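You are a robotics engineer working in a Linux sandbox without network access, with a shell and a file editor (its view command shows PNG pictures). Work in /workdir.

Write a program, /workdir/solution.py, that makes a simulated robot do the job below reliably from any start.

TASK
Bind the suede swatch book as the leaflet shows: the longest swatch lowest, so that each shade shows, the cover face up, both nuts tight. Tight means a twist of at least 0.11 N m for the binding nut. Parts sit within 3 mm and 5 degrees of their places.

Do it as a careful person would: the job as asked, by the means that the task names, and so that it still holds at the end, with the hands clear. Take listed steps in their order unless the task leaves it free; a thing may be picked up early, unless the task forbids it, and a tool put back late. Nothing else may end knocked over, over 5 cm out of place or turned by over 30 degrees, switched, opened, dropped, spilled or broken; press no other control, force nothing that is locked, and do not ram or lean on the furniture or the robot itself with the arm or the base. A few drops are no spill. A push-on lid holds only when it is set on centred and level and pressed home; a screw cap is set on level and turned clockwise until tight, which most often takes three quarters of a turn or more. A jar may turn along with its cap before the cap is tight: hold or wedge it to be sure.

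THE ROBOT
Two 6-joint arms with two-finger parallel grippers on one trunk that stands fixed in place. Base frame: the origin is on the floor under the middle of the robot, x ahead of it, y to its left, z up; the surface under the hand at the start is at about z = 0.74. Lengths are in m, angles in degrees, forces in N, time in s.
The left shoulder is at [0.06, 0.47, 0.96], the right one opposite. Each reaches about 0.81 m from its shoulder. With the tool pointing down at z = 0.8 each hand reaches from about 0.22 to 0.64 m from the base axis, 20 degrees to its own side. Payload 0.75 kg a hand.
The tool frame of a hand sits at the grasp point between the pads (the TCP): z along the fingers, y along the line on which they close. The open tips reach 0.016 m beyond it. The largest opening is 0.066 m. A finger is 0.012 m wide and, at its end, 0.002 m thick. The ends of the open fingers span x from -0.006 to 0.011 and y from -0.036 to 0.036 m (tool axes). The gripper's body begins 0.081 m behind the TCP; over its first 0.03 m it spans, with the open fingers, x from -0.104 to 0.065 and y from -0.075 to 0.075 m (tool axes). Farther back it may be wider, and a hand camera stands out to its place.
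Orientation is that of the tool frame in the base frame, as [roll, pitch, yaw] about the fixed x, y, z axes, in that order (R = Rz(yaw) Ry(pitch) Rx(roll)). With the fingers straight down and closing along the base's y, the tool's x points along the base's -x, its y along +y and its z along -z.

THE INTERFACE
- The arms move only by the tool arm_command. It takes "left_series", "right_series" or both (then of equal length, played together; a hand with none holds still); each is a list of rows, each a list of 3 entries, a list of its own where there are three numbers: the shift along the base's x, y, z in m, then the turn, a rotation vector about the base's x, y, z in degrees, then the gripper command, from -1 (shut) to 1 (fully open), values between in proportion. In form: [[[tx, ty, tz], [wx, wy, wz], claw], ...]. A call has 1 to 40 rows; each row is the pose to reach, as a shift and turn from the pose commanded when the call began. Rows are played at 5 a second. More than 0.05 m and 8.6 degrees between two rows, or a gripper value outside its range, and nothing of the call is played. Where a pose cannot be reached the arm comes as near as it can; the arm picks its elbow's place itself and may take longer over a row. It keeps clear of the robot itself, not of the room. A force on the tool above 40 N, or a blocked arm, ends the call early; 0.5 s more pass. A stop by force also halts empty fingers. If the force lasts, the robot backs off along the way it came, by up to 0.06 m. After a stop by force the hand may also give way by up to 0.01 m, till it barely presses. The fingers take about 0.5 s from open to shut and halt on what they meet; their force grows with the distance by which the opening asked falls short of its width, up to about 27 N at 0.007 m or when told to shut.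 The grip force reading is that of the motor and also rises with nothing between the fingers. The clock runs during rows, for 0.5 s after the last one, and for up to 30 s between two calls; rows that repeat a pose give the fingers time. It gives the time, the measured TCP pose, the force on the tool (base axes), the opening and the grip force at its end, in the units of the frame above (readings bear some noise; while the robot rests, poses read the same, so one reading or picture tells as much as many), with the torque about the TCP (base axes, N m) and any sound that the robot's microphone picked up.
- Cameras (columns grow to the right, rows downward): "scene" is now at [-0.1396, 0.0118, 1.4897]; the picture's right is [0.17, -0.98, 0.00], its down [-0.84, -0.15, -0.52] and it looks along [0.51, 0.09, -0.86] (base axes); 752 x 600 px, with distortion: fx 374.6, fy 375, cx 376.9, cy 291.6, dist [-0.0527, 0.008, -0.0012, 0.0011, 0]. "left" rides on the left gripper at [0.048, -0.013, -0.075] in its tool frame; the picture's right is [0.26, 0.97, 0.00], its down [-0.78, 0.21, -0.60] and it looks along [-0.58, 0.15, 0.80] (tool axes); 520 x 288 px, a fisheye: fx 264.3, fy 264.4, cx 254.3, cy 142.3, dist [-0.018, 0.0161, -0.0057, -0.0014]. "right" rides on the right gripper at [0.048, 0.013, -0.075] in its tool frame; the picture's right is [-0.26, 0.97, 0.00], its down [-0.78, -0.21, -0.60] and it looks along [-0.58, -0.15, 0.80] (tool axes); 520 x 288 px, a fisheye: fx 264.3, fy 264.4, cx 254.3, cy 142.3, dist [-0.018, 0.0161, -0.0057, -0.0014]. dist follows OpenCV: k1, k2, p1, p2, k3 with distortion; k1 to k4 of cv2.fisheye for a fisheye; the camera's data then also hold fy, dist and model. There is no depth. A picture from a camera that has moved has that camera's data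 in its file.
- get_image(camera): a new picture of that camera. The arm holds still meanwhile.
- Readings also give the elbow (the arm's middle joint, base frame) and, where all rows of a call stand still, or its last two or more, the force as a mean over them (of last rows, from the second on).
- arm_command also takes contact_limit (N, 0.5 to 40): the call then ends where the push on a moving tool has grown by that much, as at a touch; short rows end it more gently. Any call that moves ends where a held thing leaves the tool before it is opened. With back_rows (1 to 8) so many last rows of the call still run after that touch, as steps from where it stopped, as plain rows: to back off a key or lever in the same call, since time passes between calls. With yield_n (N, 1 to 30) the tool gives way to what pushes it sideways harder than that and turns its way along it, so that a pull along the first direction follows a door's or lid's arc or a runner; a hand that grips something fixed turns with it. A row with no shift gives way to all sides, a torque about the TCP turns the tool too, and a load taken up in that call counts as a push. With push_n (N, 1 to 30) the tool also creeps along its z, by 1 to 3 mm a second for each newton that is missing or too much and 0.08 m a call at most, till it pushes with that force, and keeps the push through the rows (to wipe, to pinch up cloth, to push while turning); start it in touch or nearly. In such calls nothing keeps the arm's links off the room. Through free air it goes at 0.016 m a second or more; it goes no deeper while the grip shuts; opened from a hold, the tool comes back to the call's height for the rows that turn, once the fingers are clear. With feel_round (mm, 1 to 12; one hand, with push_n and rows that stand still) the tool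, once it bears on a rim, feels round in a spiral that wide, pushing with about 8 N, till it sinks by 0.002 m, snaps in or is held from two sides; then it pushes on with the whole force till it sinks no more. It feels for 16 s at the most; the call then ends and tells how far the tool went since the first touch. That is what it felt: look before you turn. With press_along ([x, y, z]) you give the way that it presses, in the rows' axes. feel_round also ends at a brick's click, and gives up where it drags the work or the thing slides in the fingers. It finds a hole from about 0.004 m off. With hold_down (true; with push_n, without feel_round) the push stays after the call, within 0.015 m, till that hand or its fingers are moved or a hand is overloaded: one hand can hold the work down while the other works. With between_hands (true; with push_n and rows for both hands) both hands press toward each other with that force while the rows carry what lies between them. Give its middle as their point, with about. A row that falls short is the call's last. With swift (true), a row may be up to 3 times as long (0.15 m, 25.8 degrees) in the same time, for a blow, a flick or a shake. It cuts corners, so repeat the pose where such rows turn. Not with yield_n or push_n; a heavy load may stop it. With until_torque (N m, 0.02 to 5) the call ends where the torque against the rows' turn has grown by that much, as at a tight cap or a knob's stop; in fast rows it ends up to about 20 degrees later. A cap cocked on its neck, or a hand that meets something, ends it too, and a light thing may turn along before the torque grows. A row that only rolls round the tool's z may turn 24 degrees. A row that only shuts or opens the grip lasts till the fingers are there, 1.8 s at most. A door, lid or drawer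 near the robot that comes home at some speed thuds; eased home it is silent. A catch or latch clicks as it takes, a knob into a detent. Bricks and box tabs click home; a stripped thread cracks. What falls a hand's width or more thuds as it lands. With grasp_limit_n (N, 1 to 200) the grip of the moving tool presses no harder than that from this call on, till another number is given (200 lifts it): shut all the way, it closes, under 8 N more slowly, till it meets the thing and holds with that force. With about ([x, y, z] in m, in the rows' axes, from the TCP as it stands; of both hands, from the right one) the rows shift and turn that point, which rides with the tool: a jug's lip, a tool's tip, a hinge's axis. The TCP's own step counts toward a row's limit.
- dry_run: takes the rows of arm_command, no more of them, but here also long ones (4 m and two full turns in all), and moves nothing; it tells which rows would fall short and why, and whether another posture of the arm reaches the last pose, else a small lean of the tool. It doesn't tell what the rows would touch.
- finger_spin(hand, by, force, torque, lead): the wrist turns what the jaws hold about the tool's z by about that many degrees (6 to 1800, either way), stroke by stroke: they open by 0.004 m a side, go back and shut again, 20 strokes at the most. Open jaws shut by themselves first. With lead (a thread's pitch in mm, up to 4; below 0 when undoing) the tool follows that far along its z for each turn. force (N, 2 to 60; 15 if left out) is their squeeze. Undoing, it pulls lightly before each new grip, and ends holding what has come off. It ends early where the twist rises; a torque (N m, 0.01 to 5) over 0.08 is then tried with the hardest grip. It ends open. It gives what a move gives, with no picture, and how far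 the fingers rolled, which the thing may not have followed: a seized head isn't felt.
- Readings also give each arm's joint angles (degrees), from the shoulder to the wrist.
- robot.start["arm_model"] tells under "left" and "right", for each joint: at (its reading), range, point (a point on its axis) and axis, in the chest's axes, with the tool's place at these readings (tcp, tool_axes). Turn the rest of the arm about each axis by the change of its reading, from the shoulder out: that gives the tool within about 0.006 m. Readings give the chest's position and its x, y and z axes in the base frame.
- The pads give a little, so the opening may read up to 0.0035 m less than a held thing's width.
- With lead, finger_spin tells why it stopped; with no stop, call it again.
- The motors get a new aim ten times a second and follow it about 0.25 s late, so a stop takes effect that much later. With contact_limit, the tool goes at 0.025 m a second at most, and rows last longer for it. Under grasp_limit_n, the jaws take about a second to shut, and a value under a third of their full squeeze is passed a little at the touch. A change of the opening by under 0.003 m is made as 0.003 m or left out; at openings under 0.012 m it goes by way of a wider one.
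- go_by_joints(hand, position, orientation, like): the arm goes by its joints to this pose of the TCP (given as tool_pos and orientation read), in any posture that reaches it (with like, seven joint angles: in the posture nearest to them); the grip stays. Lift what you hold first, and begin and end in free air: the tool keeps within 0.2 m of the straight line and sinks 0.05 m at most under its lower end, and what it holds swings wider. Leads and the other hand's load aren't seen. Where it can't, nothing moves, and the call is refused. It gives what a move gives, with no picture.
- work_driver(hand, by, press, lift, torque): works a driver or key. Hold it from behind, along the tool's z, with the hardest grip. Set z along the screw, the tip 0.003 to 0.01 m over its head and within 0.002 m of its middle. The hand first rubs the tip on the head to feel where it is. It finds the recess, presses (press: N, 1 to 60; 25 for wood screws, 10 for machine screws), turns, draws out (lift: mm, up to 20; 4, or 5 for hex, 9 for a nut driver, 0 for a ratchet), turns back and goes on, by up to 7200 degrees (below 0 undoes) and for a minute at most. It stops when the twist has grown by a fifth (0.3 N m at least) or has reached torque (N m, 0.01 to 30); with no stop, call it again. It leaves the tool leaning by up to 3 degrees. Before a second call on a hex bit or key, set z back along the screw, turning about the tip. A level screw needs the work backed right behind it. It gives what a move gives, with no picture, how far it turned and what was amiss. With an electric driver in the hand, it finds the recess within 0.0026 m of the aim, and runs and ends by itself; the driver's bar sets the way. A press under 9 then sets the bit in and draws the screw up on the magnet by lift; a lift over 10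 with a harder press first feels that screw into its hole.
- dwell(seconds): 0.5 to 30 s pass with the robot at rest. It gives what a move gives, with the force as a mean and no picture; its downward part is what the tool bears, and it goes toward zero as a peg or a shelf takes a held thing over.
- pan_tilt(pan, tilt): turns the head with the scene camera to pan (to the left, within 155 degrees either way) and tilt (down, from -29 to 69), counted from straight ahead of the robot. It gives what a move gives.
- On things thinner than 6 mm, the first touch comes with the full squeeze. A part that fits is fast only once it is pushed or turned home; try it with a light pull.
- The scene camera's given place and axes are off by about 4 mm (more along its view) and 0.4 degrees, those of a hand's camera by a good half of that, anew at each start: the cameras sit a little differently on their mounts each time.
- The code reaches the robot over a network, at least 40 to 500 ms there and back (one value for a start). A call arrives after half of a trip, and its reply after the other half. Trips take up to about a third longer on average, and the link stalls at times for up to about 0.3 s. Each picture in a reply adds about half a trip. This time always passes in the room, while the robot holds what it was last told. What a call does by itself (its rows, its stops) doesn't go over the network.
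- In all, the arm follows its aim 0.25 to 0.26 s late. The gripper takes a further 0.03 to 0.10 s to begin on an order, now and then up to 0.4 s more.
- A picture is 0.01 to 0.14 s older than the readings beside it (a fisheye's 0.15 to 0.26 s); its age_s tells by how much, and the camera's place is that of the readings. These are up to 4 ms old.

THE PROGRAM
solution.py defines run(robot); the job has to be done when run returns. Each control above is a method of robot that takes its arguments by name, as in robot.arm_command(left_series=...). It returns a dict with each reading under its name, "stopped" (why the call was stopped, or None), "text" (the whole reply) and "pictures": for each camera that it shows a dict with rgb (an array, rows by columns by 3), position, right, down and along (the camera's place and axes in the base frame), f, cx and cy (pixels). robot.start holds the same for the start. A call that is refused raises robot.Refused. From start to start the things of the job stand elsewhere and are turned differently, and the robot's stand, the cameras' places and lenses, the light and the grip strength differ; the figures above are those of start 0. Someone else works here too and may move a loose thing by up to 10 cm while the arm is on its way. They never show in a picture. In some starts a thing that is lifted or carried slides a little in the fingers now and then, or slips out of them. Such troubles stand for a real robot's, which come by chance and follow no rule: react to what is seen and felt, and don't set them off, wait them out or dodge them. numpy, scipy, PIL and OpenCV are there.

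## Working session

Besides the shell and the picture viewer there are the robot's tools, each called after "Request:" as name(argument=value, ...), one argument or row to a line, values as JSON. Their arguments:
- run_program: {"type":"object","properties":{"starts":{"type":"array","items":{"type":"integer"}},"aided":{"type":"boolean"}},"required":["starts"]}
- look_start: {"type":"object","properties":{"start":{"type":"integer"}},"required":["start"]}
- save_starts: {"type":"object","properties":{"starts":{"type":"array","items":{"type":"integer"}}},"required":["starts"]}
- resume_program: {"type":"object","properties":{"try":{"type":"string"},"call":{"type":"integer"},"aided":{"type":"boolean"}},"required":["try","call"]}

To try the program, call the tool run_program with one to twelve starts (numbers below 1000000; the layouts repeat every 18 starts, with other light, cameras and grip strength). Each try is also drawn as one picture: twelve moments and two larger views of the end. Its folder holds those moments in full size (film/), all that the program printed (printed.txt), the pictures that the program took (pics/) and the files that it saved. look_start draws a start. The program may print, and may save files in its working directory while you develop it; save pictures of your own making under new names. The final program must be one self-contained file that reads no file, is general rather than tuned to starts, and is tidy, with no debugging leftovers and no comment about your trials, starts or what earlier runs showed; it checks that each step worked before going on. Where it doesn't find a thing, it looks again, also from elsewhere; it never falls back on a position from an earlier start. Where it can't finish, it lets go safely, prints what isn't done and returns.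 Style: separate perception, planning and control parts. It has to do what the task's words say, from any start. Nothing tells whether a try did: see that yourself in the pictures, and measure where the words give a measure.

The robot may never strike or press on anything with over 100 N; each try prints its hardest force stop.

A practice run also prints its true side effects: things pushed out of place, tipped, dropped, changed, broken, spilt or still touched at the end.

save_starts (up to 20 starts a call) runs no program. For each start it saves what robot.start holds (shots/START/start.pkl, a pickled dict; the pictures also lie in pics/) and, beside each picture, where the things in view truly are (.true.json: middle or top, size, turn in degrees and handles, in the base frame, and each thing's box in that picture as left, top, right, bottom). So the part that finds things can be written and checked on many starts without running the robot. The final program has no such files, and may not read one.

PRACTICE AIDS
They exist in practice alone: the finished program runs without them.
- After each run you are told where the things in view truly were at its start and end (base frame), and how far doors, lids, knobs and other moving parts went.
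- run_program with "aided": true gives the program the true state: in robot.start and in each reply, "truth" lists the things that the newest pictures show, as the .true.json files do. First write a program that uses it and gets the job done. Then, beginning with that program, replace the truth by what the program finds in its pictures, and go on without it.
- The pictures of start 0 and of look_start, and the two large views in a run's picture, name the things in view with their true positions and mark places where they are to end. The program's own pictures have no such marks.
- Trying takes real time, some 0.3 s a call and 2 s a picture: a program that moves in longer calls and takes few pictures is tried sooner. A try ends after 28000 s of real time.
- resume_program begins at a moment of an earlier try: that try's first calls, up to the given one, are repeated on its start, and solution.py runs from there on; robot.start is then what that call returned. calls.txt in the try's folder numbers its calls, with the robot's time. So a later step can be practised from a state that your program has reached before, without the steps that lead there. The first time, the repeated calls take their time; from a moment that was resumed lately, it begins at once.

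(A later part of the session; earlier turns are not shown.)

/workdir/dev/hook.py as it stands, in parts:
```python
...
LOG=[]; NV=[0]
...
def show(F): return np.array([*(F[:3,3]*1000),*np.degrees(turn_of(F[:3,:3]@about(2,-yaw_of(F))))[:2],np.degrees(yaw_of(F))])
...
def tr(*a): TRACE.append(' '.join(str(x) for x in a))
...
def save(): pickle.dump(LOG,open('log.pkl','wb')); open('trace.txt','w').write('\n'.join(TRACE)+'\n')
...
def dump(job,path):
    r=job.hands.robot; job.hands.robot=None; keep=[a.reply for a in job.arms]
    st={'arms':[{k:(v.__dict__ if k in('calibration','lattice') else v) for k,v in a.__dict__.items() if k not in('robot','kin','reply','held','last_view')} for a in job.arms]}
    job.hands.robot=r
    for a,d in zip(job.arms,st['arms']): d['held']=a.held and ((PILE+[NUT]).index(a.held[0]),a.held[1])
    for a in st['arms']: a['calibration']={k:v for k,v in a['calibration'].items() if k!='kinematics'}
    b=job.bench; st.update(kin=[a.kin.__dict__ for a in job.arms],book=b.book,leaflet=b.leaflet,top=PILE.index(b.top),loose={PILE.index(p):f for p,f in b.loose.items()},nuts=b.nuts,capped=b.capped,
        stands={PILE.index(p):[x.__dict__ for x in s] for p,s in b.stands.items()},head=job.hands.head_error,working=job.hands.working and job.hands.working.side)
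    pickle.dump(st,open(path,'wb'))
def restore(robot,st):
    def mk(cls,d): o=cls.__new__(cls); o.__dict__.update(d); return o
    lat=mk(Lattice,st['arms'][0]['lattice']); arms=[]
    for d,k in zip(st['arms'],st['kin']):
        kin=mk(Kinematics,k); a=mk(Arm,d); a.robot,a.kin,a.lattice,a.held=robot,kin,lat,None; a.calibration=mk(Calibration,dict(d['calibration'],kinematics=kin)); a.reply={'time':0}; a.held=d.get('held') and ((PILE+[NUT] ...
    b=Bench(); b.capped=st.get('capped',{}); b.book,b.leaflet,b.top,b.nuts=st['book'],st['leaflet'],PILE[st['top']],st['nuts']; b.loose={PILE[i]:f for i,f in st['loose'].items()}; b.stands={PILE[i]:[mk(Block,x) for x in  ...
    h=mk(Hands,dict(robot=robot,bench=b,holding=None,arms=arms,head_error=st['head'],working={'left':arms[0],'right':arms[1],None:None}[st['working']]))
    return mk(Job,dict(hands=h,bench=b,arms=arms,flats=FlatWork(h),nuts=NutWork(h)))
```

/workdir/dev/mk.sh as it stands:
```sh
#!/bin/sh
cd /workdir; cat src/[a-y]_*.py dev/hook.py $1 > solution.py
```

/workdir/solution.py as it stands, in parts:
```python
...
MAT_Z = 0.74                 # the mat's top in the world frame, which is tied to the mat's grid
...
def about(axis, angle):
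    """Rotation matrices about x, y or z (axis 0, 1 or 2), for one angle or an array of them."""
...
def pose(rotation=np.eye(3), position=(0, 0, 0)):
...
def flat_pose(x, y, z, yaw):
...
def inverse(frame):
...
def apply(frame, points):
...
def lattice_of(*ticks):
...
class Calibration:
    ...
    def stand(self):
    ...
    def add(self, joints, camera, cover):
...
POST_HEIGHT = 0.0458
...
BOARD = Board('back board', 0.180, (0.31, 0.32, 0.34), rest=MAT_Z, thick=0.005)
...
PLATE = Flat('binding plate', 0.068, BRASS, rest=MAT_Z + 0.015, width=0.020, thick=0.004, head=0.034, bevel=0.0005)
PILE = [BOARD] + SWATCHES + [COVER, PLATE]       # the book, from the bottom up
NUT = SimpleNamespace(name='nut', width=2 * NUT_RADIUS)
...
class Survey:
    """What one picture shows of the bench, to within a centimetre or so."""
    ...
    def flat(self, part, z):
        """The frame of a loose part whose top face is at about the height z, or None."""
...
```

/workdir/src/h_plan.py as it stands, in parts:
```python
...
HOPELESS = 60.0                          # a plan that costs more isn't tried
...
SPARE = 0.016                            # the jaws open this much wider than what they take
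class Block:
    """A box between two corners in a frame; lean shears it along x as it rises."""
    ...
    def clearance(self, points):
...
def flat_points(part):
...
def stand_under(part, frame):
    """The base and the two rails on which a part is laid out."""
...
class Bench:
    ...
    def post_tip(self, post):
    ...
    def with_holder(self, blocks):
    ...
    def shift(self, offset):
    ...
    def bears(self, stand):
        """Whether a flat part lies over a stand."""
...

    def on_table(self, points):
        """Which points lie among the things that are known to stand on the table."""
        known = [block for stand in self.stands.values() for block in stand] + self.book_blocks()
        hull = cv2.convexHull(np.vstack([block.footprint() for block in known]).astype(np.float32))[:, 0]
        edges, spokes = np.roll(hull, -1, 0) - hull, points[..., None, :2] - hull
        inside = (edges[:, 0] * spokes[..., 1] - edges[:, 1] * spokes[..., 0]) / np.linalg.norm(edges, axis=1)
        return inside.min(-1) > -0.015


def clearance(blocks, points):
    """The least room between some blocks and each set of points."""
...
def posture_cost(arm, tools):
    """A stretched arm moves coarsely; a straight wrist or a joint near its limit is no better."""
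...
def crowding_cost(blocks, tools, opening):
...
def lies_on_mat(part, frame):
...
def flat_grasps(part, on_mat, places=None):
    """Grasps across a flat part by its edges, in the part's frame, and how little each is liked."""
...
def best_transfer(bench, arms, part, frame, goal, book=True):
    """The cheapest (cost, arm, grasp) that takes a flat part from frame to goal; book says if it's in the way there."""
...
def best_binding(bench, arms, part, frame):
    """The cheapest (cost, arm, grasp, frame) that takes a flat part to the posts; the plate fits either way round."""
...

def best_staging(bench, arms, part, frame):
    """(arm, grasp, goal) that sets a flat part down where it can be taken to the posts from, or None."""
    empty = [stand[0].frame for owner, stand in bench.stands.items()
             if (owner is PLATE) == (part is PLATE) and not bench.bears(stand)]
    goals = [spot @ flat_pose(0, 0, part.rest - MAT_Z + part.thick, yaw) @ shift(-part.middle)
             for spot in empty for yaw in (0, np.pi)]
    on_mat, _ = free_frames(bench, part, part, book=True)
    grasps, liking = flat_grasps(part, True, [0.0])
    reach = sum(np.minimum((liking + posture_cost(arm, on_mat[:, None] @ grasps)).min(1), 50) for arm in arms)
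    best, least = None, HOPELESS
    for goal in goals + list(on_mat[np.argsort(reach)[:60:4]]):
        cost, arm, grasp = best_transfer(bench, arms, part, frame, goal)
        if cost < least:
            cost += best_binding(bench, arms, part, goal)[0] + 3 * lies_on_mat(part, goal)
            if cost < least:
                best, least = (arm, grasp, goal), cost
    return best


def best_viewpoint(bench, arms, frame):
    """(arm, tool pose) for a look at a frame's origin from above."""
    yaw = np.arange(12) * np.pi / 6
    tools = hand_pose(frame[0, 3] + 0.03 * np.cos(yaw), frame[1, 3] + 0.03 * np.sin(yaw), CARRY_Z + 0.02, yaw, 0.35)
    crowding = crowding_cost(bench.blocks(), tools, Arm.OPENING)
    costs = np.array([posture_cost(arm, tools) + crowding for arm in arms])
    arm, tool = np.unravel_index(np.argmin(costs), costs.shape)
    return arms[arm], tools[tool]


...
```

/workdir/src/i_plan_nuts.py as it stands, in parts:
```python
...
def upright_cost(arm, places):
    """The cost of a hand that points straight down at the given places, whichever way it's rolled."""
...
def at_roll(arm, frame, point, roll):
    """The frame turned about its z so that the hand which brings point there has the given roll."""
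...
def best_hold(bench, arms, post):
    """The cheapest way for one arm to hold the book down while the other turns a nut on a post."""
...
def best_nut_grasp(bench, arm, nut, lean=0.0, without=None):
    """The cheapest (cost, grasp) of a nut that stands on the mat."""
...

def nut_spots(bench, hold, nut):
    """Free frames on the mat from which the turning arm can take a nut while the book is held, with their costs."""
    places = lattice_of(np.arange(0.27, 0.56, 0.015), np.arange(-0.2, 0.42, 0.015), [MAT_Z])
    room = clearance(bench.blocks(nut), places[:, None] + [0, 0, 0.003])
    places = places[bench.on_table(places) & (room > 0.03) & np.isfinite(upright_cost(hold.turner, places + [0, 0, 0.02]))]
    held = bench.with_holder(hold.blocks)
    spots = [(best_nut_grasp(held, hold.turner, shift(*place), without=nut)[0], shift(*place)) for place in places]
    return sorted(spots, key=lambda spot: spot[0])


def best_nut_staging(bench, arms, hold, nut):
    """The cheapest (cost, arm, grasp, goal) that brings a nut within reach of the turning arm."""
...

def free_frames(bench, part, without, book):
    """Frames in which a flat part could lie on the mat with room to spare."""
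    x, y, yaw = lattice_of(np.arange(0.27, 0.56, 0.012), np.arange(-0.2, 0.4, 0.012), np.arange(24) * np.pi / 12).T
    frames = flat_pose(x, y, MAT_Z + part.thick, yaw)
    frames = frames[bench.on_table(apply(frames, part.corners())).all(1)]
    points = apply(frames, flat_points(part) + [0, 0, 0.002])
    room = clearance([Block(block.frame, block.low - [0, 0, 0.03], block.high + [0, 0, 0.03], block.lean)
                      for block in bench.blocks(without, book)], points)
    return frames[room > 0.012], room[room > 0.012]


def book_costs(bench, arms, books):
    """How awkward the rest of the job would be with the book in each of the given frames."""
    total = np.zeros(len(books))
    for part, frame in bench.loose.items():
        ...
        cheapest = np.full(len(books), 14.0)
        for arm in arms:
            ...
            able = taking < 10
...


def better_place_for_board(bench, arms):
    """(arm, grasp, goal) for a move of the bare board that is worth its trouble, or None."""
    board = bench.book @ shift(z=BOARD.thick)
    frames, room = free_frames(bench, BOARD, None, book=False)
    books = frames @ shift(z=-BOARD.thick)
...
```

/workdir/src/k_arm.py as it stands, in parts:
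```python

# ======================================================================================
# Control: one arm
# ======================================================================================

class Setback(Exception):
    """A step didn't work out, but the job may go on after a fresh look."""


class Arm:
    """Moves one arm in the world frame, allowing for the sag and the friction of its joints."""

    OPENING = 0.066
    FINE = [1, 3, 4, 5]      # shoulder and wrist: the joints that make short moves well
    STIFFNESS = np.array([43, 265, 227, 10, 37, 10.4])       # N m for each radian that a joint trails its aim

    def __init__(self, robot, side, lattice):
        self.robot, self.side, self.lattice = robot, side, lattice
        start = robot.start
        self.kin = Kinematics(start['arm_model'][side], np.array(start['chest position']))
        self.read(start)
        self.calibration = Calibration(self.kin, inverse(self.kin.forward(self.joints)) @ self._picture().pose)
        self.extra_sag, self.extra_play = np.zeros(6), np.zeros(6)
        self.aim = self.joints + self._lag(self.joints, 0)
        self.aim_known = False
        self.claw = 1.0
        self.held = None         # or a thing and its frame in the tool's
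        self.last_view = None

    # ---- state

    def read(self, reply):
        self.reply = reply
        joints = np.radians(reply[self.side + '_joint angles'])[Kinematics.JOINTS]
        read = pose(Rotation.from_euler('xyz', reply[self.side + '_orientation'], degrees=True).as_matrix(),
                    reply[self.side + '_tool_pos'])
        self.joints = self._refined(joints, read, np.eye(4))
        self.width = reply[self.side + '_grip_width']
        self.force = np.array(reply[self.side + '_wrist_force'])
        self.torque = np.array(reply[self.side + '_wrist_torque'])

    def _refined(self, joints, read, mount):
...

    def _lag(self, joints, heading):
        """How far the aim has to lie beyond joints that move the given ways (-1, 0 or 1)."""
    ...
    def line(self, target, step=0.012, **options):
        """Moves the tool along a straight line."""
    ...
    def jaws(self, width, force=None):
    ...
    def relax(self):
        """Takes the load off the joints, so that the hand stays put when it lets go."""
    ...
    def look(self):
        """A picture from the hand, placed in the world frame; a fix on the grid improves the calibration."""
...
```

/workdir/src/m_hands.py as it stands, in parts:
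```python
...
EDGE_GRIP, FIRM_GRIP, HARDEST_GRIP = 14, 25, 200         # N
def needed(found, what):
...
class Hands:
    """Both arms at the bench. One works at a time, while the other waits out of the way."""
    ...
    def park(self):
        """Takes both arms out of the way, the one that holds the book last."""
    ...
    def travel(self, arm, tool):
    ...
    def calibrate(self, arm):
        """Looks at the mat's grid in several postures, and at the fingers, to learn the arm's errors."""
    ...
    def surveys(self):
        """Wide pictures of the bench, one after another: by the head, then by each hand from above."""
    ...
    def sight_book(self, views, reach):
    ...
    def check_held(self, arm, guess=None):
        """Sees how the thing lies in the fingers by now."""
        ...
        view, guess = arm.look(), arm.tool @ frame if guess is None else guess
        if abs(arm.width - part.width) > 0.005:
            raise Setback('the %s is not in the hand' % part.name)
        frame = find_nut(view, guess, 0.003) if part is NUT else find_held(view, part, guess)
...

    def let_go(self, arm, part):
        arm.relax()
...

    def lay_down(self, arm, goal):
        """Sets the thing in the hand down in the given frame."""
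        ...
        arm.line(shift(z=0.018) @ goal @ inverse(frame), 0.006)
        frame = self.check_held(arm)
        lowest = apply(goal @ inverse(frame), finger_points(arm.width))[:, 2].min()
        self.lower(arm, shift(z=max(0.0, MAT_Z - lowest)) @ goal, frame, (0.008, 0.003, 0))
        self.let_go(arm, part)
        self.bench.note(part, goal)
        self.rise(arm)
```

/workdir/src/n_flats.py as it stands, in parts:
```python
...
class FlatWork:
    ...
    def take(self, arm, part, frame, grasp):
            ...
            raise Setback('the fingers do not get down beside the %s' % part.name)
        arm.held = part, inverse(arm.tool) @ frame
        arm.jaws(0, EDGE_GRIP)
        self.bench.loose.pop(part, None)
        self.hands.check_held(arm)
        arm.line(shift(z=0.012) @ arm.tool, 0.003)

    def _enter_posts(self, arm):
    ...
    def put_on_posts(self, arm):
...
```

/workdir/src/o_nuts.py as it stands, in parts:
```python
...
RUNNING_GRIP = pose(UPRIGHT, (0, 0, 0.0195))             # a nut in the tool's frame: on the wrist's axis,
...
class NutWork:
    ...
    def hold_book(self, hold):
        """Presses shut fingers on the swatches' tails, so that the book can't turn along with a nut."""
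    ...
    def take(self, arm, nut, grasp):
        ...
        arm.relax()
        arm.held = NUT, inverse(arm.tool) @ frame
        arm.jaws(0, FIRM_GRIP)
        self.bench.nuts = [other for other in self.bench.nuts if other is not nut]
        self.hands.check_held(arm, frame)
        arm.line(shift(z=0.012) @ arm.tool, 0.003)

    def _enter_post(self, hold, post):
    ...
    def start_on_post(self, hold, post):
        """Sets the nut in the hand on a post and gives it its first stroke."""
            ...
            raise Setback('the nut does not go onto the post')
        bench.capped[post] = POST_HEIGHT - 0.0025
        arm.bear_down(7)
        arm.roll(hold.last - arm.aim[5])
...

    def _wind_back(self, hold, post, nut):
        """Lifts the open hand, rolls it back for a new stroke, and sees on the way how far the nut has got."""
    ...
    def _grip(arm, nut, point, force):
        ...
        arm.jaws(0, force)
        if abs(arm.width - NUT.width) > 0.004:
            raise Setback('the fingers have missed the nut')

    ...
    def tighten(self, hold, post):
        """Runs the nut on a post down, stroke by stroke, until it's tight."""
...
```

View /tmp/a.png

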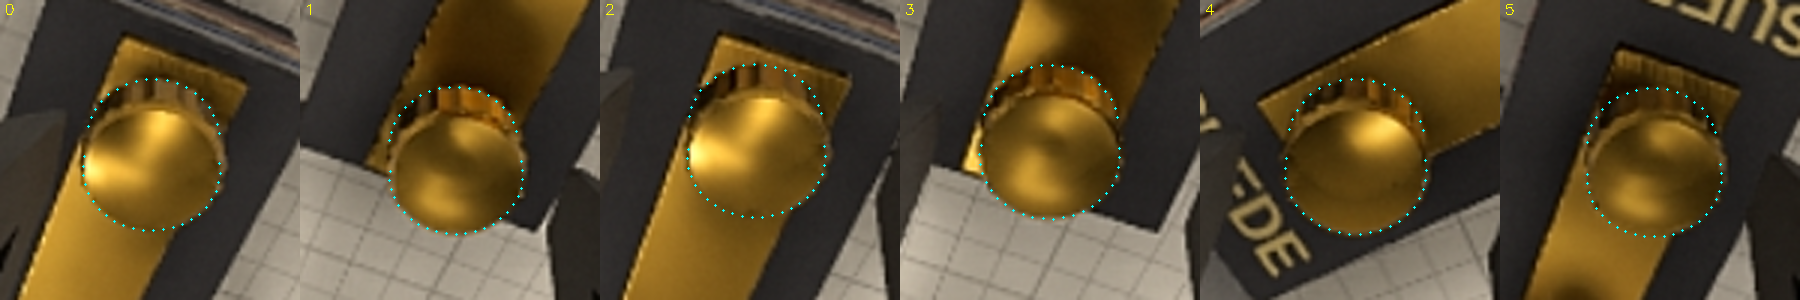

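```bash
cd /workdir && python - <<'EOF'
p='src/h_plan.py'; s=open(p).read()
a=s.index("def best_staging("); b=s.index("def best_viewpoint")
s=s[:a]+'''def free_frames(bench, part, book=True):
    """Frames in which a flat part could lie on the mat with room to spare, and how much room."""
    x, y, yaw = lattice_of(np.arange(0.27, 0.56, 0.012), np.arange(-0.2, 0.4, 0.012), np.arange(24) * np.pi / 12).T
    frames = flat_pose(x, y, MAT_Z + part.thick, yaw)
    frames = frames[bench.on_table(apply(frames, part.corners())).all(1)]
    points = apply(frames, flat_points(part) + [0, 0, 0.002])
    room = clearance([Block(block.frame, block.low - [0, 0, 0.03], block.high + [0, 0, 0.03], block.lean)
                      for block in bench.blocks(part, book)], points)
    return frames[room > 0.012], room[room > 0.012]


def free_stands(bench, part):
    """Frames in which a flat part could lie on an empty stand of its kind."""
    empty = [stand[0].frame for owner, stand in bench.stands.items()
             if (owner is PLATE) == (part is PLATE) and not bench.bears(stand)]
    return [spot @ flat_pose(0, 0, part.rest - MAT_Z + part.thick, yaw) @ shift(-part.middle)
            for spot in empty for yaw in (0, np.pi)]


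def best_staging(bench, arms, part, frame):
    """(arm, grasp, goal) that sets a flat part down where it can be taken to the posts from, or None."""
    on_mat, _ = free_frames(bench, part)
    grasps, liking = flat_grasps(part, True, [0.0])
    reach = sum(np.minimum((liking + posture_cost(arm, on_mat[:, None] @ grasps)).min(1), 50) for arm in arms)
    best, least = None, HOPELESS
    for goal in free_stands(bench, part) + list(on_mat[np.argsort(reach)[:60:4]]):
        cost, arm, grasp = best_transfer(bench, arms, part, frame, goal)
        if cost < least:
            cost += best_binding(bench, arms, part, goal)[0] + 3 * lies_on_mat(part, goal)
            if cost < least:
                best, least = (arm, grasp, goal), cost
    return best


'''+s[b:]
open(p,'w').write(s)

p='src/i_plan_nuts.py'; s=open(p).read()
a=s.index("def free_frames("); b=s.index("def book_costs")
s=s[:a]+'''def best_set_down(bench, arms, arm):
    """A frame in which an arm can get rid of what it holds, so that it can be taken afresh; or None."""
    part, frame = arm.held
    if part is NUT:
        goals = (pose(position=free_places(bench, None))[:, None] @ pose(about(2, np.arange(12) * np.pi / 6))).reshape(-1, 4, 4)
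    else:
        goals = free_frames(bench, part, book=part is not BOARD)[0]
        goals = np.array(list(goals) + ([] if part is BOARD else free_stands(bench, part))).reshape(-1, 4, 4)
    tools = goals @ inverse(frame)
    costs = posture_cost(arm, tools) + np.linalg.norm((goals - bench.book)[:, :2, 3], axis=1) / 0.15
    if part not in (NUT, BOARD):
        costs += 3 * (goals[:, 2, 3] < part.rest)
    near = np.argsort(costs)[:400]
    costs = costs[near] + crowding_cost(bench.blocks(book=part is not BOARD), tools[near], part.width + SPARE)
    ranked = [(costs[index], goals[near[index]]) for index in np.argsort(costs)[:12] if np.isfinite(costs[index])]
    if part not in (NUT, BOARD):
        ranked = [(cost + min(best_binding(bench, arms, part, goal)[0], 15), goal) for cost, goal in ranked]
    return min(ranked, key=lambda option: option[0], default=(0, None))[1]


'''+s[b:]
s=s.replace("free_frames(bench, BOARD, None, book=False)","free_frames(bench, BOARD, book=False)")
s=s.replace('''def nut_spots(bench, hold, nut):
    """Free frames on the mat from which the turning arm can take a nut while the book is held, with their costs."""
    places = lattice_of(np.arange(0.27, 0.56, 0.015), np.arange(-0.2, 0.42, 0.015), [MAT_Z])
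    room = clearance(bench.blocks(nut), places[:, None] + [0, 0, 0.003])
    places = places[bench.on_table(places) & (room > 0.03) & np.isfinite(upright_cost(hold.turner, places + [0, 0, 0.02]))]
''','''def free_places(bench, nut):
    """Places on the mat where a nut could stand with room round it."""
    places = lattice_of(np.arange(0.28, 0.56, 0.015), np.arange(-0.2, 0.42, 0.015), [MAT_Z])
    return places[bench.on_table(places) & (clearance(bench.blocks(nut), places[:, None] + [0, 0, 0.003]) > 0.03)]


def nut_spots(bench, hold, nut):
    """Free frames on the mat from which the turning arm can take a nut while the book is held, with their costs."""
    places = free_places(bench, nut)
    places = places[np.isfinite(upright_cost(hold.turner, places + [0, 0, 0.02]))]
''')
open(p,'w').write(s)

p='src/m_hands.py'; s=open(p).read()
s=s.replace("""        frame = self.check_held(arm)
        lowest""","""        try:
            frame = self.check_held(arm)
        except Setback:
            if not arm.grips(part):
                raise
        lowest""")
s=s.replace("""        if abs(arm.width - part.width) > 0.005:
""","""        if not arm.grips(part):
""")
s=s.replace('''    def let_go(self, arm, part):''','''    def grasp(self, arm, part, frame, force):
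        """Shuts the fingers on a thing that lies between them, makes sure of it and lifts it clear."""
        arm.held = part, inverse(arm.tool) @ frame
        arm.jaws(0, force)
        try:
            self.check_held(arm, frame)
        except Setback:
            self.let_go(arm, part)
            raise
        arm.line(shift(z=0.012) @ arm.tool, 0.003)

    def let_go(self, arm, part):''')
open(p,'w').write(s)

p='src/k_arm.py'; s=open(p).read()
s=s.replace('''    def _lag(self, joints''','''    def grips(self, part):
        return self.claw == -1 and abs(self.width - part.width) < 0.005

    def _lag(self, joints''')
open(p,'w').write(s)

p='src/n_flats.py'; s=open(p).read()
s=s.replace("""        arm.held = part, inverse(arm.tool) @ frame
        arm.jaws(0, EDGE_GRIP)
        self.bench.loose.pop(part, None)
        self.hands.check_held(arm)
        arm.line(shift(z=0.012) @ arm.tool, 0.003)
""","""        self.hands.grasp(arm, part, frame, EDGE_GRIP)
        self.bench.loose.pop(part, None)
""")
open(p,'w').write(s)

p='src/o_nuts.py'; s=open(p).read()
s=s.replace("""        arm.held = NUT, inverse(arm.tool) @ frame
        arm.jaws(0, FIRM_GRIP)
        self.bench.nuts = [other for other in self.bench.nuts if other is not nut]
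        self.hands.check_held(arm, frame)
        arm.line(shift(z=0.012) @ arm.tool, 0.003)
""","""        self.hands.grasp(arm, NUT, frame, FIRM_GRIP)
        self.bench.nuts = [other for other in self.bench.nuts if other is not nut]
""")
s=s.replace("""        bench.capped[post] = POST_HEIGHT - 0.0025
""","""        bench.capped[post], arm.held = POST_HEIGHT - 0.0025, None
""")
s=s.replace("        if abs(arm.width - NUT.width) > 0.004:\n","        if not arm.grips(NUT):\n")
s=s.replace('''    def _wind_back(self''','''    def return_to_post(self, hold, post):
        """Brings the open hand over a nut that is on its post already."""
        arm = hold.turner
        arm.jaws(NUT.width + SPARE)
        tool = at_roll(arm, self.bench.post_tip(post), RUNNING_GRIP, hold.first) @ inverse(RUNNING_GRIP)
        self.hands.travel(arm, tool)
        self.hands.sight_book([arm.look()], 0.016)

    def _wind_back(self''')
open(p,'w').write(s)

open('src/p_job.py','w').write('''

# ======================================================================================
# The job
# ======================================================================================

def same_place(first, second, part):
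    """Whether two frames of a flat part differ by no more than a wide picture may be off."""
    corners = [apply(frame, part.corners())[:, :2] for frame in (first, second)]
    return np.linalg.norm(corners[0] - corners[1], axis=1).max() < 0.014


class Job:
    SETBACKS_A_STEP = 6

    def __init__(self, robot):
        self.hands = Hands(robot)
        self.bench, self.arms = self.hands.bench, self.hands.arms
        self.flats, self.nuts = FlatWork(self.hands), NutWork(self.hands)
        self.ready = False
        self.tight = set()

    # ---- knowing where things are

    def _find_flat(self, survey, part):
        """A loose part in a wide picture. One that has left its place lies on the mat, unless it's over a stand."""
        known = self.bench.loose.get(part)
        frame = survey.flat(part, part.rest + part.thick if known is None else known[2, 3])
        if frame is None or part not in self.bench.stands:
            return frame
        if known is not None and same_place(frame, known, part):
            return known
        return survey.flat(part, self.bench.floor_under(part, frame) + part.thick)

    def _take_stock(self):
        """Finds the book and everything that is still to go into it."""
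        bench, held = self.bench, [arm.held[0] for arm in self.arms if arm.held]
        wanted = [part for part in PILE[PILE.index(bench.top) + 1:] if part not in held]
        nuts_wanted = len(bench.bare_posts) - held.count(NUT)
        book, loose, nuts = bench.book if BOARD in held else None, {}, []
        for survey in self.hands.surveys():
            bench.leaflet = survey.leaflet
            book = survey.book(bench.top) if book is None else book
            nuts = max(nuts, survey.nuts(), key=len)
            found = {part: self._find_flat(survey, part) for part in wanted if part not in loose}
            loose.update({part: frame for part, frame in found.items() if frame is not None})
            if book is not None and len(loose) == len(wanted) and len(nuts) >= nuts_wanted:
                break
        bench.loose, bench.nuts = loose, nuts
        for part, frame in loose.items():
            bench.stands.setdefault(part, stand_under(part, frame))
        if bench.book is None or (book is not None and not same_place(book, bench.book, BOARD)):
            bench.book = needed(book, 'the back board is not to be seen')
        if len(nuts) > nuts_wanted:
            bench.capped = {post: bench.capped[post] for post in self.tight}

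    def _look_at_book(self):
        arm, tool = best_viewpoint(self.bench, self.arms, self.bench.book @ shift(0.025))
        arm.jaws(Arm.OPENING)
        self.hands.travel(arm, tool)
        self.hands.sight_book([arm.look()], 0.03)

    def _get_ready(self):
        """Finds everything, and learns the errors of the arms and of the head."""
        bench, hands = self.bench, self.hands
        self._take_stock()
        for arm in self.arms[::-1]:
            hands.calibrate(arm)
        from_head = bench.book
        self._look_at_book()
        from_hand, hands.head_error = bench.book, shift(*((bench.book - from_head) @ [BOARD.middle, 0, 0, 1])[:2])
        bench.shift(hands.head_error)
        bench.book, self.ready = from_hand, True

    def _start_afresh(self):
        """After a setback: frees the hands and finds out how things stand now."""
        self.hands.loosen()
        self._take_stock()
        self._empty_hands()
        self._look_at_book()

    def _empty_hands(self):
        for arm in self.arms:
            if arm.held:
                self.hands.lay_down(arm, needed(best_set_down(self.bench, self.arms, arm), 'there is no free place'))

    # ---- the steps

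    def _place_board(self):
        move = better_place_for_board(self.bench, self.arms)
        if move:
            arm, grasp, goal = move
            self.flats.take(arm, BOARD, self.bench.book @ shift(z=BOARD.thick), grasp)
            self.hands.lay_down(arm, goal)

    def _bind(self, part):
        bench = self.bench
        if bench.top is part:
            return
        frame = needed(bench.loose.get(part), 'the %s is not to be seen' % part.name)
        cost, arm, grasp, frame = best_binding(bench, self.arms, part, frame)
        move = best_staging(bench, self.arms, part, frame) if cost > 15 else None
        if move:
            self.flats.take(move[0], part, frame, move[1])
            self.hands.lay_down(move[0], move[2])
            cost, arm, grasp, frame = best_binding(bench, self.arms, part, move[2])
        if cost > HOPELESS:
            raise Setback('the %s is out of reach' % part.name)
        self.flats.take(arm, part, frame, grasp)
        self.flats.put_on_posts(arm)

    def _nut_for(self, hold):
        """A nut that the turning arm can take while the book is held; one that is out of its reach is fetched."""
        bench = self.bench
        if not bench.nuts:
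            raise Setback('there is no nut to be seen')
        costs = [best_nut_grasp(bench.with_holder(hold.blocks), hold.turner, nut)[0] for nut in bench.nuts]
        if min(costs) > 6:
            moves = [(*best_nut_staging(bench, self.arms, hold, nut), nut) for nut in bench.nuts]
            cost, arm, grasp, goal, nut = min(moves, key=lambda move: move[0])
            if cost < min(min(costs), HOPELESS):
                self.nuts.take(arm, nut, grasp)
                self.hands.lay_down(arm, goal)
                return bench.nuts[-1]
        if min(costs) > HOPELESS:
            raise Setback('the nuts are out of reach')
        return bench.nuts[np.argmin(costs)]

    def _fasten(self, post):
        bench = self.bench
        if post in self.tight:
            return
        hold = best_hold(bench, self.arms, post)
        if hold.cost == np.inf:
            raise Setback('the book is out of reach')
        if post in bench.capped:
            self.nuts.hold_book(hold)
            self.nuts.return_to_post(hold, post)
        else:
            nut = self._nut_for(hold)
            self.nuts.hold_book(hold)
            self.nuts.take(hold.turner, nut, best_nut_grasp(bench, hold.turner, nut)[1])
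            self.nuts.start_on_post(hold, post)
        self.nuts.tighten(hold, post)
        self.tight.add(post)
        self.hands.park()

    # ---- seeing it through

    def _persist(self, step, *arguments):
        """Tries a step until it works; says whether it did."""
        for attempt in range(self.SETBACKS_A_STEP):
            try:
                if attempt and self.ready:
                    self._start_afresh()
                step(*arguments)
                return True
            except Setback as setback:
                print('Setback: %s.' % setback)
        return False

    def _stand_down(self):
        self.hands.loosen()
        self._empty_hands()
        self.hands.park()

    def left_undone(self):
        return (['the %s is not in the book' % part.name for part in PILE[PILE.index(self.bench.top) + 1:]]
                + ['the nut on post %d is not tight' % (post + 1) for post in (0, 1) if post not in self.tight])

    def do(self):
        steps = [(self._get_ready,), (self._place_board,)]
        steps += [(self._bind, part) for part in PILE[1:]] + [(self._fasten, post) for post in (0, 1)]
        for step in steps:
            if not self._persist(*step):
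                break
        self.ready = False
        self._persist(self._stand_down)


def run(robot):
    job = Job(robot)
    job.do()
    undone = job.left_undone()
    print('Not done: %s.' % '; '.join(undone) if undone else 'The book is bound and both nuts are tight.')
''')

p='src/m_hands.py'; s=open(p).read()
s=s.replace('''    def lay_down(self, arm, goal):''','''    def loosen(self):
        """Opens the working hand, unless it carries something."""
        arm = self.working
        if arm and not (arm.held and arm.grips(arm.held[0])):
            arm.held = None
            arm.relax()
            arm.jaws(max(arm.width, NUT.width + SPARE))

    def lay_down(self, arm, goal):''')
open(p,'w').write(s)
p='src/h_plan.py'; s=open(p).read()
s=s.replace('''    def on_table(self, points):''','''    def floor_under(self, part, frame):
        """The height of what a flat part would rest on, were it set down where frame is."""
        middle = apply(frame, [[part.middle, 0, 0]])
        blocks = [block for stand in self.stands.values() for block in stand[:1]]
        over_stand = any(block.clearance(middle * [1, 1, 0] + [0, 0, MAT_Z + 0.003])[0] < 0 for block in blocks)
        return part.rest if over_stand else MAT_Z

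    def on_table(self, points):''')
open(p,'w').write(s)

p='dev/hook.py'; s=open(p).read()
s=s.replace("head=job.hands.head_error,","head=job.hands.head_error,ready=job.ready,tight=job.tight,holding=job.hands.holding and job.hands.holding.side,")
s=s.replace("flats=FlatWork(h),","ready=st.get('ready',True),tight=st.get('tight',set()),flats=FlatWork(h),").replace("holding=None,arms=arms","holding={'left':arms[0],'right':arms[1],None:None}[st.get('holding')],arms=arms")
s+='''
JOB=[None]
def things(reply,names=None): return '; '.join('%s %d %d %d y%d t%d'%(t['name'].split()[0] if 'nut' not in t['name'] else 'nut',*[1000*c for c in t['centre']],t['yaw'],t.get('tilt',0)) for t in reply.get('truth') or [] if 'rack' not in t['name'] and 'rest' not in t['name'] and 'leaflet' not in t['name'])
_persist=Job._persist
def persist(self,step,*a):
    JOB[0]=self; name=step.__name__+''.join(str(getattr(x,'name',x)).split()[0] for x in a); t=max(x.reply['time'] for x in self.arms)
    tr('=====',name,'t=%.1f'%t)
    if self.bench.book is not None and self.ready: dump(self,'st%s.pkl'%name)
    return _persist(self,step,*a)
Job._persist=persist
_afresh=Job._start_afresh
def afresh(self):
    t=max(x.reply['time'] for x in self.arms); print('  at t=%.1f'%t); tr('##### afresh t=%.1f'%t,things(max((x.reply for x in self.arms),key=lambda r:r['time']))); dump(self,'af%d.pkl'%t)
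    return _afresh(self)
Job._start_afresh=afresh
_stock=Job._take_stock
def stock(self):
    _stock(self); b=self.bench; tr('stock book',show(b.book)[[0,1,5]],*['%s %s'%(p.name.split()[0],show(f@shift(p.middle))[[0,1,2,5]]) for p,f in b.loose.items()],'nuts',*[n[:2,3]*1000 for n in b.nuts])
Job._take_stock=stock
_sinit=Survey.__init__
def sinit(self,view,*a):
    if not hasattr(view,'n'): view.n=NV[0]; NV[0]+=1; LOG.append(('view','scene',{x:y for x,y in view.__dict__.items() if x!='smooth'},None,0,0))
    tr('  survey v%d'%view.n); _sinit(self,view,*a)
Survey.__init__=sinit
_Sinit=Setback.__init__
def Sinit(self,*a): _Sinit(self,*a); tr('  SETBACK',*a)
Setback.__init__=Sinit
_run=run
def run(robot):
    try: _run(robot)
    except Exception: print(traceback.format_exc()[-700:])
    finally: save()
'''
open(p,'w').write(s)
EOF
echo > dev/none.py; dev/mk.sh dev/none.py; python -m pyflakes solution.py 2>/dev/null | head; python -c "exec(open('solution.py').read())"
```

```text
(no output)
```

Request:
run_program(
  starts=[0,1,2,4,5,6],
  aided=true,
)

```text
start 0: the program ran to its end; ended at 1042 s after 418 calls; force stops 0; side effects: none; picture: runs/038_start0/film.png
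truly, at the start (base frame, m): back board middle [0.397, 0.086, 0.763], turned 144.0 degrees; brown swatch middle [0.466, -0.147, 0.758], turned -93.0 degrees; red swatch middle [0.405, 0.328, 0.758], turned -84.0 degrees; orange swatch middle [0.316, -0.14, 0.758], turned -93.0 degrees; beige swatch middle [0.554, 0.343, 0.758], turned -84.0 degrees; green swatch middle [0.33, 0.32, 0.758], turned -84.0 degrees; blue swatch middle [0.541, -0.15, 0.758], turned -93.0 degrees; grey swatch middle [0.48, 0.335, 0.758], turned -84.0 degrees; front cover middle [0.391, -0.143, 0.758], turned -93.0 degrees; binding plate middle [0.524, 0.06, 0.757], turned -91.0 degrees; binding nut middle [0.348, 0.222, 0.746], turned 4.0 degrees; binding nut middle [0.576, 0.032, 0.746], turned 52.0 degrees; swatch rack middle [0.429, -0.145, 0.748], turned -93.0 degrees; plate rest middle [0.524, 0.06, 0.747], turned -91.0 degrees; swatch rack middle [0.442, 0.332, 0.748], turned -84.0 degrees; swatch book leaflet middle [0.679, 0.07, 0.885], turned -90.0 degrees
truly, at the end (base frame, m): back board middle [0.354, 0.045, 0.763], turned -138.0 degrees; brown swatch middle [0.355, 0.047, 0.748], turned -138.0 degrees; red swatch middle [0.359, 0.051, 0.751], turned -138.0 degrees; orange swatch middle [0.365, 0.055, 0.754], turned -138.0 degrees; beige swatch middle [0.368, 0.059, 0.758], turned -138.0 degrees; green swatch middle [0.373, 0.063, 0.761], turned -137.0 degrees; blue swatch middle [0.378, 0.068, 0.765], turned -138.0 degrees; grey swatch middle [0.382, 0.071, 0.768], turned -138.0 degrees; front cover middle [0.387, 0.075, 0.771], turned -138.0 degrees; binding plate middle [0.393, 0.081, 0.775], turned -138.0 degrees; binding nut middle [0.348, 0.222, 0.746], turned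 4.0 degrees; binding nut middle [0.576, 0.032, 0.746], turned 52.0 degrees; brass letter middle [0.392, 0.502, 0.763], turned -90.0 degrees; brass type middle [0.392, 0.554, 0.763], turned -90.0 degrees; brass type middle [0.392, 0.606, 0.763], turned -90.0 degrees; knurled nut middle [0.448, 0.502, 0.754], turned 90.0 degrees
Setback: the right hand does not rest on the book.
  at t=820.5
Setback: the right hand does not rest on the book.
  at t=885.7
Setback: the right hand does not rest on the book.
  at t=950.6
Setback: a move of the right arm was refused: row 1 steps farther than a row can; nothing moved.
  at t=952.1
Setback: a move of the right arm was refused: row 1 steps farther than a row can; nothing moved.
  at t=955.7
Setback: the right hand does not rest on the book.
Setback: a move of the right arm was refused: row 1 steps farther than a row can; nothing moved.
Setback: a move of the right arm was refused: row 1 steps farther than a row can; nothing moved.
Not done: the nut on post 1 is not tight; the nut on post 2 is not tight.

start 1: the program ran to its end; ended at 261 s after 113 calls; force stops 0; side effects: sb red is still touched; picture: runs/038_start1/film.png
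truly, at the start (base frame, m): back board middle [0.446, 0.062, 0.763], turned 76.0 degrees; brown swatch middle [0.466, -0.187, 0.758], turned -89.0 degrees; red swatch middle [0.379, 0.259, 0.758], turned -95.0 degrees; orange swatch middle [0.316, -0.19, 0.758], turned -89.0 degrees; beige swatch middle [0.528, 0.246, 0.758], turned -95.0 degrees; green swatch middle [0.304, 0.266, 0.758], turned -95.0 degrees; blue swatch middle [0.541, -0.186, 0.758], turned -89.0 degrees; grey swatch middle [0.454, 0.253, 0.758], turned -95.0 degrees; front cover middle [0.391, -0.189, 0.758], turned -89.0 degrees; binding plate middle [0.528, 0.016, 0.757], turned -88.0 degrees; binding nut middle [0.301, -0.067, 0.746], turned -86.0 degrees; binding nut middle [0.327, 0.046, 0.746], turned -24.0 degrees; swatch rack middle [0.428, -0.188, 0.748], turned -89.0 degrees; swatch rack middle [0.416, 0.256, 0.748], turned -95.0 degrees; plate rest middle [0.528, 0.016, 0.747], turned -88.0 degrees; swatch book leaflet middle [0.67, 0.042, 0.885], turned -93.0 degrees
truly, at the end (base frame, m): back board middle [0.28, 0.072, 0.763], turned -90.0 degrees; brown swatch middle [0.279, 0.074, 0.748], turned -90.0 degrees; red swatch middle [0.215, 0.127, 0.82], turned -104.0 degrees; orange swatch middle [0.316, -0.19, 0.758], turned -89.0 degrees; beige swatch middle [0.528, 0.246, 0.758], turned -95.0 degrees; green swatch middle [0.304, 0.266, 0.758], turned -95.0 degrees; blue swatch middle [0.541, -0.186, 0.758], turned -89.0 degrees; grey swatch middle [0.454, 0.253, 0.758], turned -95.0 degrees; front cover middle [0.391, -0.189, 0.758], turned -89.0 degrees; binding plate middle [0.528, 0.016, 0.757], turned -88.0 degrees; binding nut middle [0.301, -0.067, 0.746], turned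 -86.0 degrees; binding nut middle [0.327, 0.046, 0.746], turned -24.0 degrees; swatch rack middle [0.416, 0.256, 0.748], turned -95.0 degrees; brass letter middle [0.392, 0.452, 0.763], turned -90.0 degrees; plate rest middle [0.528, 0.016, 0.747], turned -88.0 degrees; brass type middle [0.392, 0.504, 0.763], turned -90.0 degrees
Setback: the book is not where it was.
  at t=239.3
Setback: a move of the left arm was refused: row 1 steps farther than a row can; nothing moved.
  at t=239.3
Setback: a move of the left arm was refused: row 1 steps farther than a row can; nothing moved.
  at t=239.3
Setback: a move of the left arm was refused: row 1 steps farther than a row can; nothing moved.
  at t=239.3
Setback: a move of the left arm was refused: row 1 steps farther than a row can; nothing moved.
  at t=239.3
Setback: a move of the left arm was refused: row 1 steps farther than a row can; nothing moved.
Setback: a move of the left arm was refused: row 1 steps farther than a row can; nothing moved.
Setback: a move of the left arm was refused: row 1 steps farther than a row can; nothing moved.
Setback: a move of the left arm was refused: row 1 steps farther than a row can; nothing moved.
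Setback: a move of the left arm was refused: row 1 steps farther than a row can; nothing moved.
Setback: a move of the left arm was refused: row 1 steps farther than a row can; nothing moved.
Setback: a move of the left arm was refused: row 1 steps farther than a row can; nothing moved.
Not done: the red swatch is not in the book; the orange swatch is not in the book; the beige swatch is not in the book; the green swatch is not in the book; the blue swatch is not in the book; the grey swatch is not in the book; the front cover is not in the book; the binding plate is not in the book; the nut on post 1 is not tight; the nut on post 2 is not tight.

start 2: the program ran to its end; ended at 784 s after 393 calls; force stops 0; side effects: none; picture: runs/038_start2/film.png
truly, at the start (base frame, m): back board middle [0.354, 0.109, 0.763], turned -102.0 degrees; brown swatch middle [0.467, -0.094, 0.758], turned -89.0 degrees; red swatch middle [0.383, 0.343, 0.758], turned -71.0 degrees; orange swatch middle [0.317, -0.097, 0.758], turned -89.0 degrees; beige swatch middle [0.525, 0.392, 0.758], turned -71.0 degrees; green swatch middle [0.312, 0.319, 0.758], turned -71.0 degrees; blue swatch middle [0.542, -0.092, 0.758], turned -89.0 degrees; grey swatch middle [0.454, 0.368, 0.758], turned -71.0 degrees; front cover middle [0.392, -0.095, 0.758], turned -89.0 degrees; binding plate middle [0.528, 0.146, 0.757], turned -89.0 degrees; binding nut middle [0.438, 0.128, 0.746], turned -137.0 degrees; binding nut middle [0.613, -0.146, 0.746], turned -29.0 degrees; swatch rack middle [0.429, -0.095, 0.748], turned -89.0 degrees; plate rest middle [0.528, 0.146, 0.747], turned -89.0 degrees; swatch rack middle [0.419, 0.355, 0.748], turned -71.0 degrees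; swatch book leaflet middle [0.661, 0.175, 0.885], turned -90.0 degrees
truly, at the end (base frame, m): back board middle [0.357, 0.115, 0.763], turned -102.0 degrees; brown swatch middle [0.358, 0.117, 0.748], turned -101.0 degrees; red swatch middle [0.359, 0.123, 0.751], turned -102.0 degrees; orange swatch middle [0.36, 0.129, 0.755], turned -102.0 degrees; beige swatch middle [0.362, 0.135, 0.758], turned -102.0 degrees; green swatch middle [0.363, 0.141, 0.762], turned -101.0 degrees; blue swatch middle [0.364, 0.147, 0.781], turned -102.0 degrees; grey swatch middle [0.454, 0.368, 0.758], turned -71.0 degrees; front cover middle [0.392, -0.095, 0.758], turned -89.0 degrees; binding plate middle [0.528, 0.146, 0.757], turned -89.0 degrees; binding nut middle [0.438, 0.128, 0.746], turned -137.0 degrees; binding nut middle [0.613, -0.146, 0.746], turned -29.0 degrees; brass letter middle [0.392, 0.552, 0.763], turned -90.0 degrees; brass type middle [0.392, 0.604, 0.763], turned -90.0 degrees; knurled nut middle [0.448, 0.552, 0.754], turned 90.0 degrees; brass type middle [0.392, 0.656, 0.763], turned -90.0 degrees
Setback: the green swatch is askew in the hand.
  at t=291.5
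Setback: the book is not where it was.
  at t=336.0
Setback: the blue swatch is not seen in the book.
  at t=532.2
Setback: the book is not where it was.
  at t=579.7
Setback: the book is not where it was.
  at t=628.2
Setback: the book is not where it was.
  at t=676.8
Setback: the book is not where it was.
  at t=725.2
Setback: the book is not where it was.
Not done: the blue swatch is not in the book; the grey swatch is not in the book; the front cover is not in the book; the binding plate is not in the book; the nut on post 1 is not tight; the nut on post 2 is not tight.

start 4: the program ran to its end; ended at 239 s after 106 calls; force stops 0; side effects: sb red is still touched; picture: runs/038_start4/film.png
truly, at the start (base frame, m): back board middle [0.322, 0.152, 0.763], turned 100.0 degrees; brown swatch middle [0.428, -0.125, 0.758], turned -95.0 degrees; red swatch middle [0.35, 0.343, 0.758], turned -92.0 degrees; orange swatch middle [0.278, -0.112, 0.758], turned -95.0 degrees; beige swatch middle [0.5, 0.336, 0.758], turned -92.0 degrees; green swatch middle [0.275, 0.346, 0.758], turned -92.0 degrees; blue swatch middle [0.502, -0.132, 0.758], turned -95.0 degrees; grey swatch middle [0.425, 0.339, 0.758], turned -92.0 degrees; front cover middle [0.353, -0.119, 0.758], turned -95.0 degrees; binding plate middle [0.506, 0.058, 0.757], turned -84.0 degrees; binding nut middle [0.414, 0.121, 0.746], turned -161.0 degrees; binding nut middle [0.407, 0.165, 0.746], turned 150.0 degrees; swatch rack middle [0.39, -0.122, 0.748], turned -95.0 degrees; swatch rack middle [0.387, 0.341, 0.748], turned -92.0 degrees; swatch book leaflet middle [0.628, 0.081, 0.885], turned -89.0 degrees; plate rest middle [0.506, 0.058, 0.747], turned -84.0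 degrees
truly, at the end (base frame, m): back board middle [0.304, 0.063, 0.763], turned -135.0 degrees; brown swatch middle [0.305, 0.065, 0.748], turned -136.0 degrees; red swatch middle [0.244, 0.117, 0.822], turned -131.0 degrees; orange swatch middle [0.278, -0.112, 0.758], turned -95.0 degrees; beige swatch middle [0.5, 0.336, 0.758], turned -92.0 degrees; green swatch middle [0.275, 0.346, 0.758], turned -92.0 degrees; blue swatch middle [0.502, -0.132, 0.758], turned -95.0 degrees; grey swatch middle [0.425, 0.339, 0.758], turned -92.0 degrees; front cover middle [0.353, -0.119, 0.758], turned -95.0 degrees; binding plate middle [0.506, 0.058, 0.757], turned -84.0 degrees; binding nut middle [0.414, 0.121, 0.746], turned -161.0 degrees; binding nut middle [0.407, 0.165, 0.746], turned 150.0 degrees; swatch rack middle [0.387, 0.341, 0.748], turned -92.0 degrees; plate rest middle [0.506, 0.058, 0.747], turned -84.0 degrees; swatch rack middle [0.39, -0.122, 0.748], turned -95.0 degrees; swatch book leaflet middle [0.628, 0.081, 0.885], turned -89.0 degrees
Setback: the book is not where it was.
  at t=216.5
Setback: a move of the left arm was refused: row 1 steps farther than a row can; nothing moved.
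  at t=216.5
Setback: a move of the left arm was refused: row 1 steps farther than a row can; nothing moved.
  at t=216.5
Setback: a move of the left arm was refused: row 1 steps farther than a row can; nothing moved.
  at t=216.5
Setback: a move of the left arm was refused: row 1 steps farther than a row can; nothing moved.
  at t=216.5
Setback: a move of the left arm was refused: row 1 steps farther than a row can; nothing moved.
Setback: a move of the left arm was refused: row 1 steps farther than a row can; nothing moved.
Setback: a move of the left arm was refused: row 1 steps farther than a row can; nothing moved.
Setback: a move of the left arm was refused: row 1 steps farther than a row can; nothing moved.
Setback: a move of the left arm was refused: row 1 steps farther than a row can; nothing moved.
Setback: a move of the left arm was refused: row 1 steps farther than a row can; nothing moved.
Setback: a move of the left arm was refused: row 1 steps farther than a row can; nothing moved.
Not done: the red swatch is not in the book; the orange swatch is not in the book; the beige swatch is not in the book; the green swatch is not in the book; the blue swatch is not in the book; the grey swatch is not in the book; the front cover is not in the book; the binding plate is not in the book; the nut on post 1 is not tight; the nut on post 2 is not tight.

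start 5: the program ran to its end; ended at 891 s after 452 calls; force stops 0; side effects: none; picture: runs/038_start5/film.png
truly, at the start (base frame, m): back board middle [0.355, 0.082, 0.763], turned -57.0 degrees; brown swatch middle [0.451, -0.132, 0.758], turned -88.0 degrees; red swatch middle [0.382, 0.383, 0.758], turned -119.0 degrees; orange swatch middle [0.301, -0.137, 0.758], turned -88.0 degrees; beige swatch middle [0.513, 0.31, 0.758], turned -119.0 degrees; green swatch middle [0.317, 0.42, 0.758], turned -119.0 degrees; blue swatch middle [0.526, -0.129, 0.758], turned -88.0 degrees; grey swatch middle [0.448, 0.347, 0.758], turned -119.0 degrees; front cover middle [0.376, -0.135, 0.758], turned -88.0 degrees; binding plate middle [0.541, 0.065, 0.757], turned -85.0 degrees; binding nut middle [0.345, 0.205, 0.746], turned 68.0 degrees; binding nut middle [0.478, 0.029, 0.746], turned -33.0 degrees; swatch rack middle [0.413, -0.133, 0.748], turned -88.0 degrees; plate rest middle [0.541, 0.065, 0.747], turned -85.0 degrees; swatch rack middle [0.415, 0.365, 0.748], turned -119.0 degrees
truly, at the end (base frame, m): back board middle [0.334, 0.031, 0.763], turned -138.0 degrees; brown swatch middle [0.335, 0.032, 0.748], turned -138.0 degrees; red swatch middle [0.34, 0.037, 0.751], turned -139.0 degrees; orange swatch middle [0.344, 0.041, 0.755], turned -139.0 degrees; beige swatch middle [0.35, 0.044, 0.779], turned -138.0 degrees; green swatch middle [0.317, 0.42, 0.758], turned -119.0 degrees; blue swatch middle [0.526, -0.129, 0.758], turned -88.0 degrees; grey swatch middle [0.448, 0.347, 0.758], turned -119.0 degrees; front cover middle [0.376, -0.135, 0.758], turned -88.0 degrees; binding plate middle [0.541, 0.065,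 0.757], turned -85.0 degrees; binding nut middle [0.345, 0.205, 0.746], turned 68.0 degrees; binding nut middle [0.478, 0.029, 0.746], turned -33.0 degrees; brass letter middle [0.392, 0.552, 0.763], turned -90.0 degrees; brass type middle [0.392, 0.604, 0.763], turned -90.0 degrees; swatch rack middle [0.415, 0.365, 0.748], turned -119.0 degrees; knurled nut middle [0.448, 0.552, 0.754], turned 90.0 degrees
Setback: the back board is askew in the hand.
  at t=86.6
Setback: the left arm was stopped: stopped in row 5 (left hand): the held thing left the tool; the commanded pose is now the measured one.
  at t=239.3
Setback: the red swatch does not go onto the posts.
  at t=394.0
Setback: the beige swatch is not seen in the book.
  at t=644.5
Setback: the book is not where it was.
  at t=690.1
Setback: the book is not where it was.
  at t=737.6
Setback: the book is not where it was.
  at t=785.2
Setback: the book is not where it was.
  at t=833.0
Setback: the book is not where it was.
Not done: the beige swatch is not in the book; the green swatch is not in the book; the blue swatch is not in the book; the grey swatch is not in the book; the front cover is not in the book; the binding plate is not in the book; the nut on post 1 is not tight; the nut on post 2 is not tight.

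start 6: the program ran to its end; ended at 1174 s after 578 calls; force stops 0; side effects: none; picture: runs/038_start6/film.png
truly, at the start (base frame, m): back board middle [0.405, 0.059, 0.763], turned -128.0 degrees; brown swatch middle [0.459, -0.203, 0.758], turned -91.0 degrees; red swatch middle [0.413, 0.275, 0.758], turned -86.0 degrees; orange swatch middle [0.309, -0.201, 0.758], turned -91.0 degrees; beige swatch middle [0.563, 0.285, 0.758], turned -86.0 degrees; green swatch middle [0.338, 0.27, 0.758], turned -86.0 degrees; blue swatch middle [0.534, -0.204, 0.758], turned -91.0 degrees; grey swatch middle [0.488, 0.28, 0.758], turned -86.0 degrees; front cover middle [0.384, -0.202, 0.758], turned -91.0 degrees; binding plate middle [0.531, 0.025, 0.757], turned -91.0 degrees; binding nut middle [0.652, 0.275, 0.746], turned 59.0 degrees; binding nut middle [0.479, 0.177, 0.746], turned 116.0 degrees; swatch rack middle [0.421, -0.202, 0.748], turned -91.0 degrees; plate rest middle [0.531, 0.025, 0.747], turned -91.0 degrees; swatch rack middle [0.45, 0.277, 0.748], turned -86.0 degrees; swatch book leaflet middle [0.679, 0.02, 0.885], turned -90.0 degrees
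truly, at the end (base frame, m): back board middle [0.284, 0.008, 0.763], turned 61.0 degrees; brown swatch middle [0.284, 0.006, 0.748], turned 61.0 degrees; red swatch middle [0.281, 0.001, 0.751], turned 61.0 degrees; orange swatch middle [0.277, -0.005, 0.754], turned 61.0 degrees; beige swatch middle [0.275, -0.01, 0.758], turned 60.0 degrees; green swatch middle [0.272, -0.015, 0.761], turned 61.0 degrees; blue swatch middle [0.269, -0.02, 0.765], turned 62.0 degrees; grey swatch middle [0.266, -0.026, 0.768], turned 61.0 degrees; front cover middle [0.263, -0.031, 0.771], turned 62.0 degrees; binding plate middle [0.259, -0.038, 0.775], turned -119.0 degrees; binding nut middle [0.652, 0.275, 0.746], turned 59.0 degrees; binding nut middle [0.248, -0.059, 0.79], turned -14.0 degrees; brass letter middle [0.392, 0.452, 0.763], turned -90.0 degrees; brass type middle [0.392, 0.504, 0.763], turned -90.0 degrees; brass type middle [0.392, 0.556, 0.763], turned -90.0 degrees; brass type middle [0.392, 0.608, 0.763], turned -90.0 degrees
Setback: the front cover has moved.
  at t=619.6
Setback: the front cover is askew in the hand.
  at t=658.4
Setback: the right arm was stopped: stopped in row 7 (right hand): the held thing left the tool; the commanded pose is now the measured one.
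  at t=910.8
Setback: the left hand does not rest on the book.
  at t=960.0
Setback: the book is not where it was.
  at t=1004.1
Setback: the book is not where it was.
  at t=1055.7
Setback: the book is not where it was.
  at t=1107.1
Setback: the book is not where it was.
Not done: the nut on post 1 is not tight; the nut on post 2 is not tight.
```

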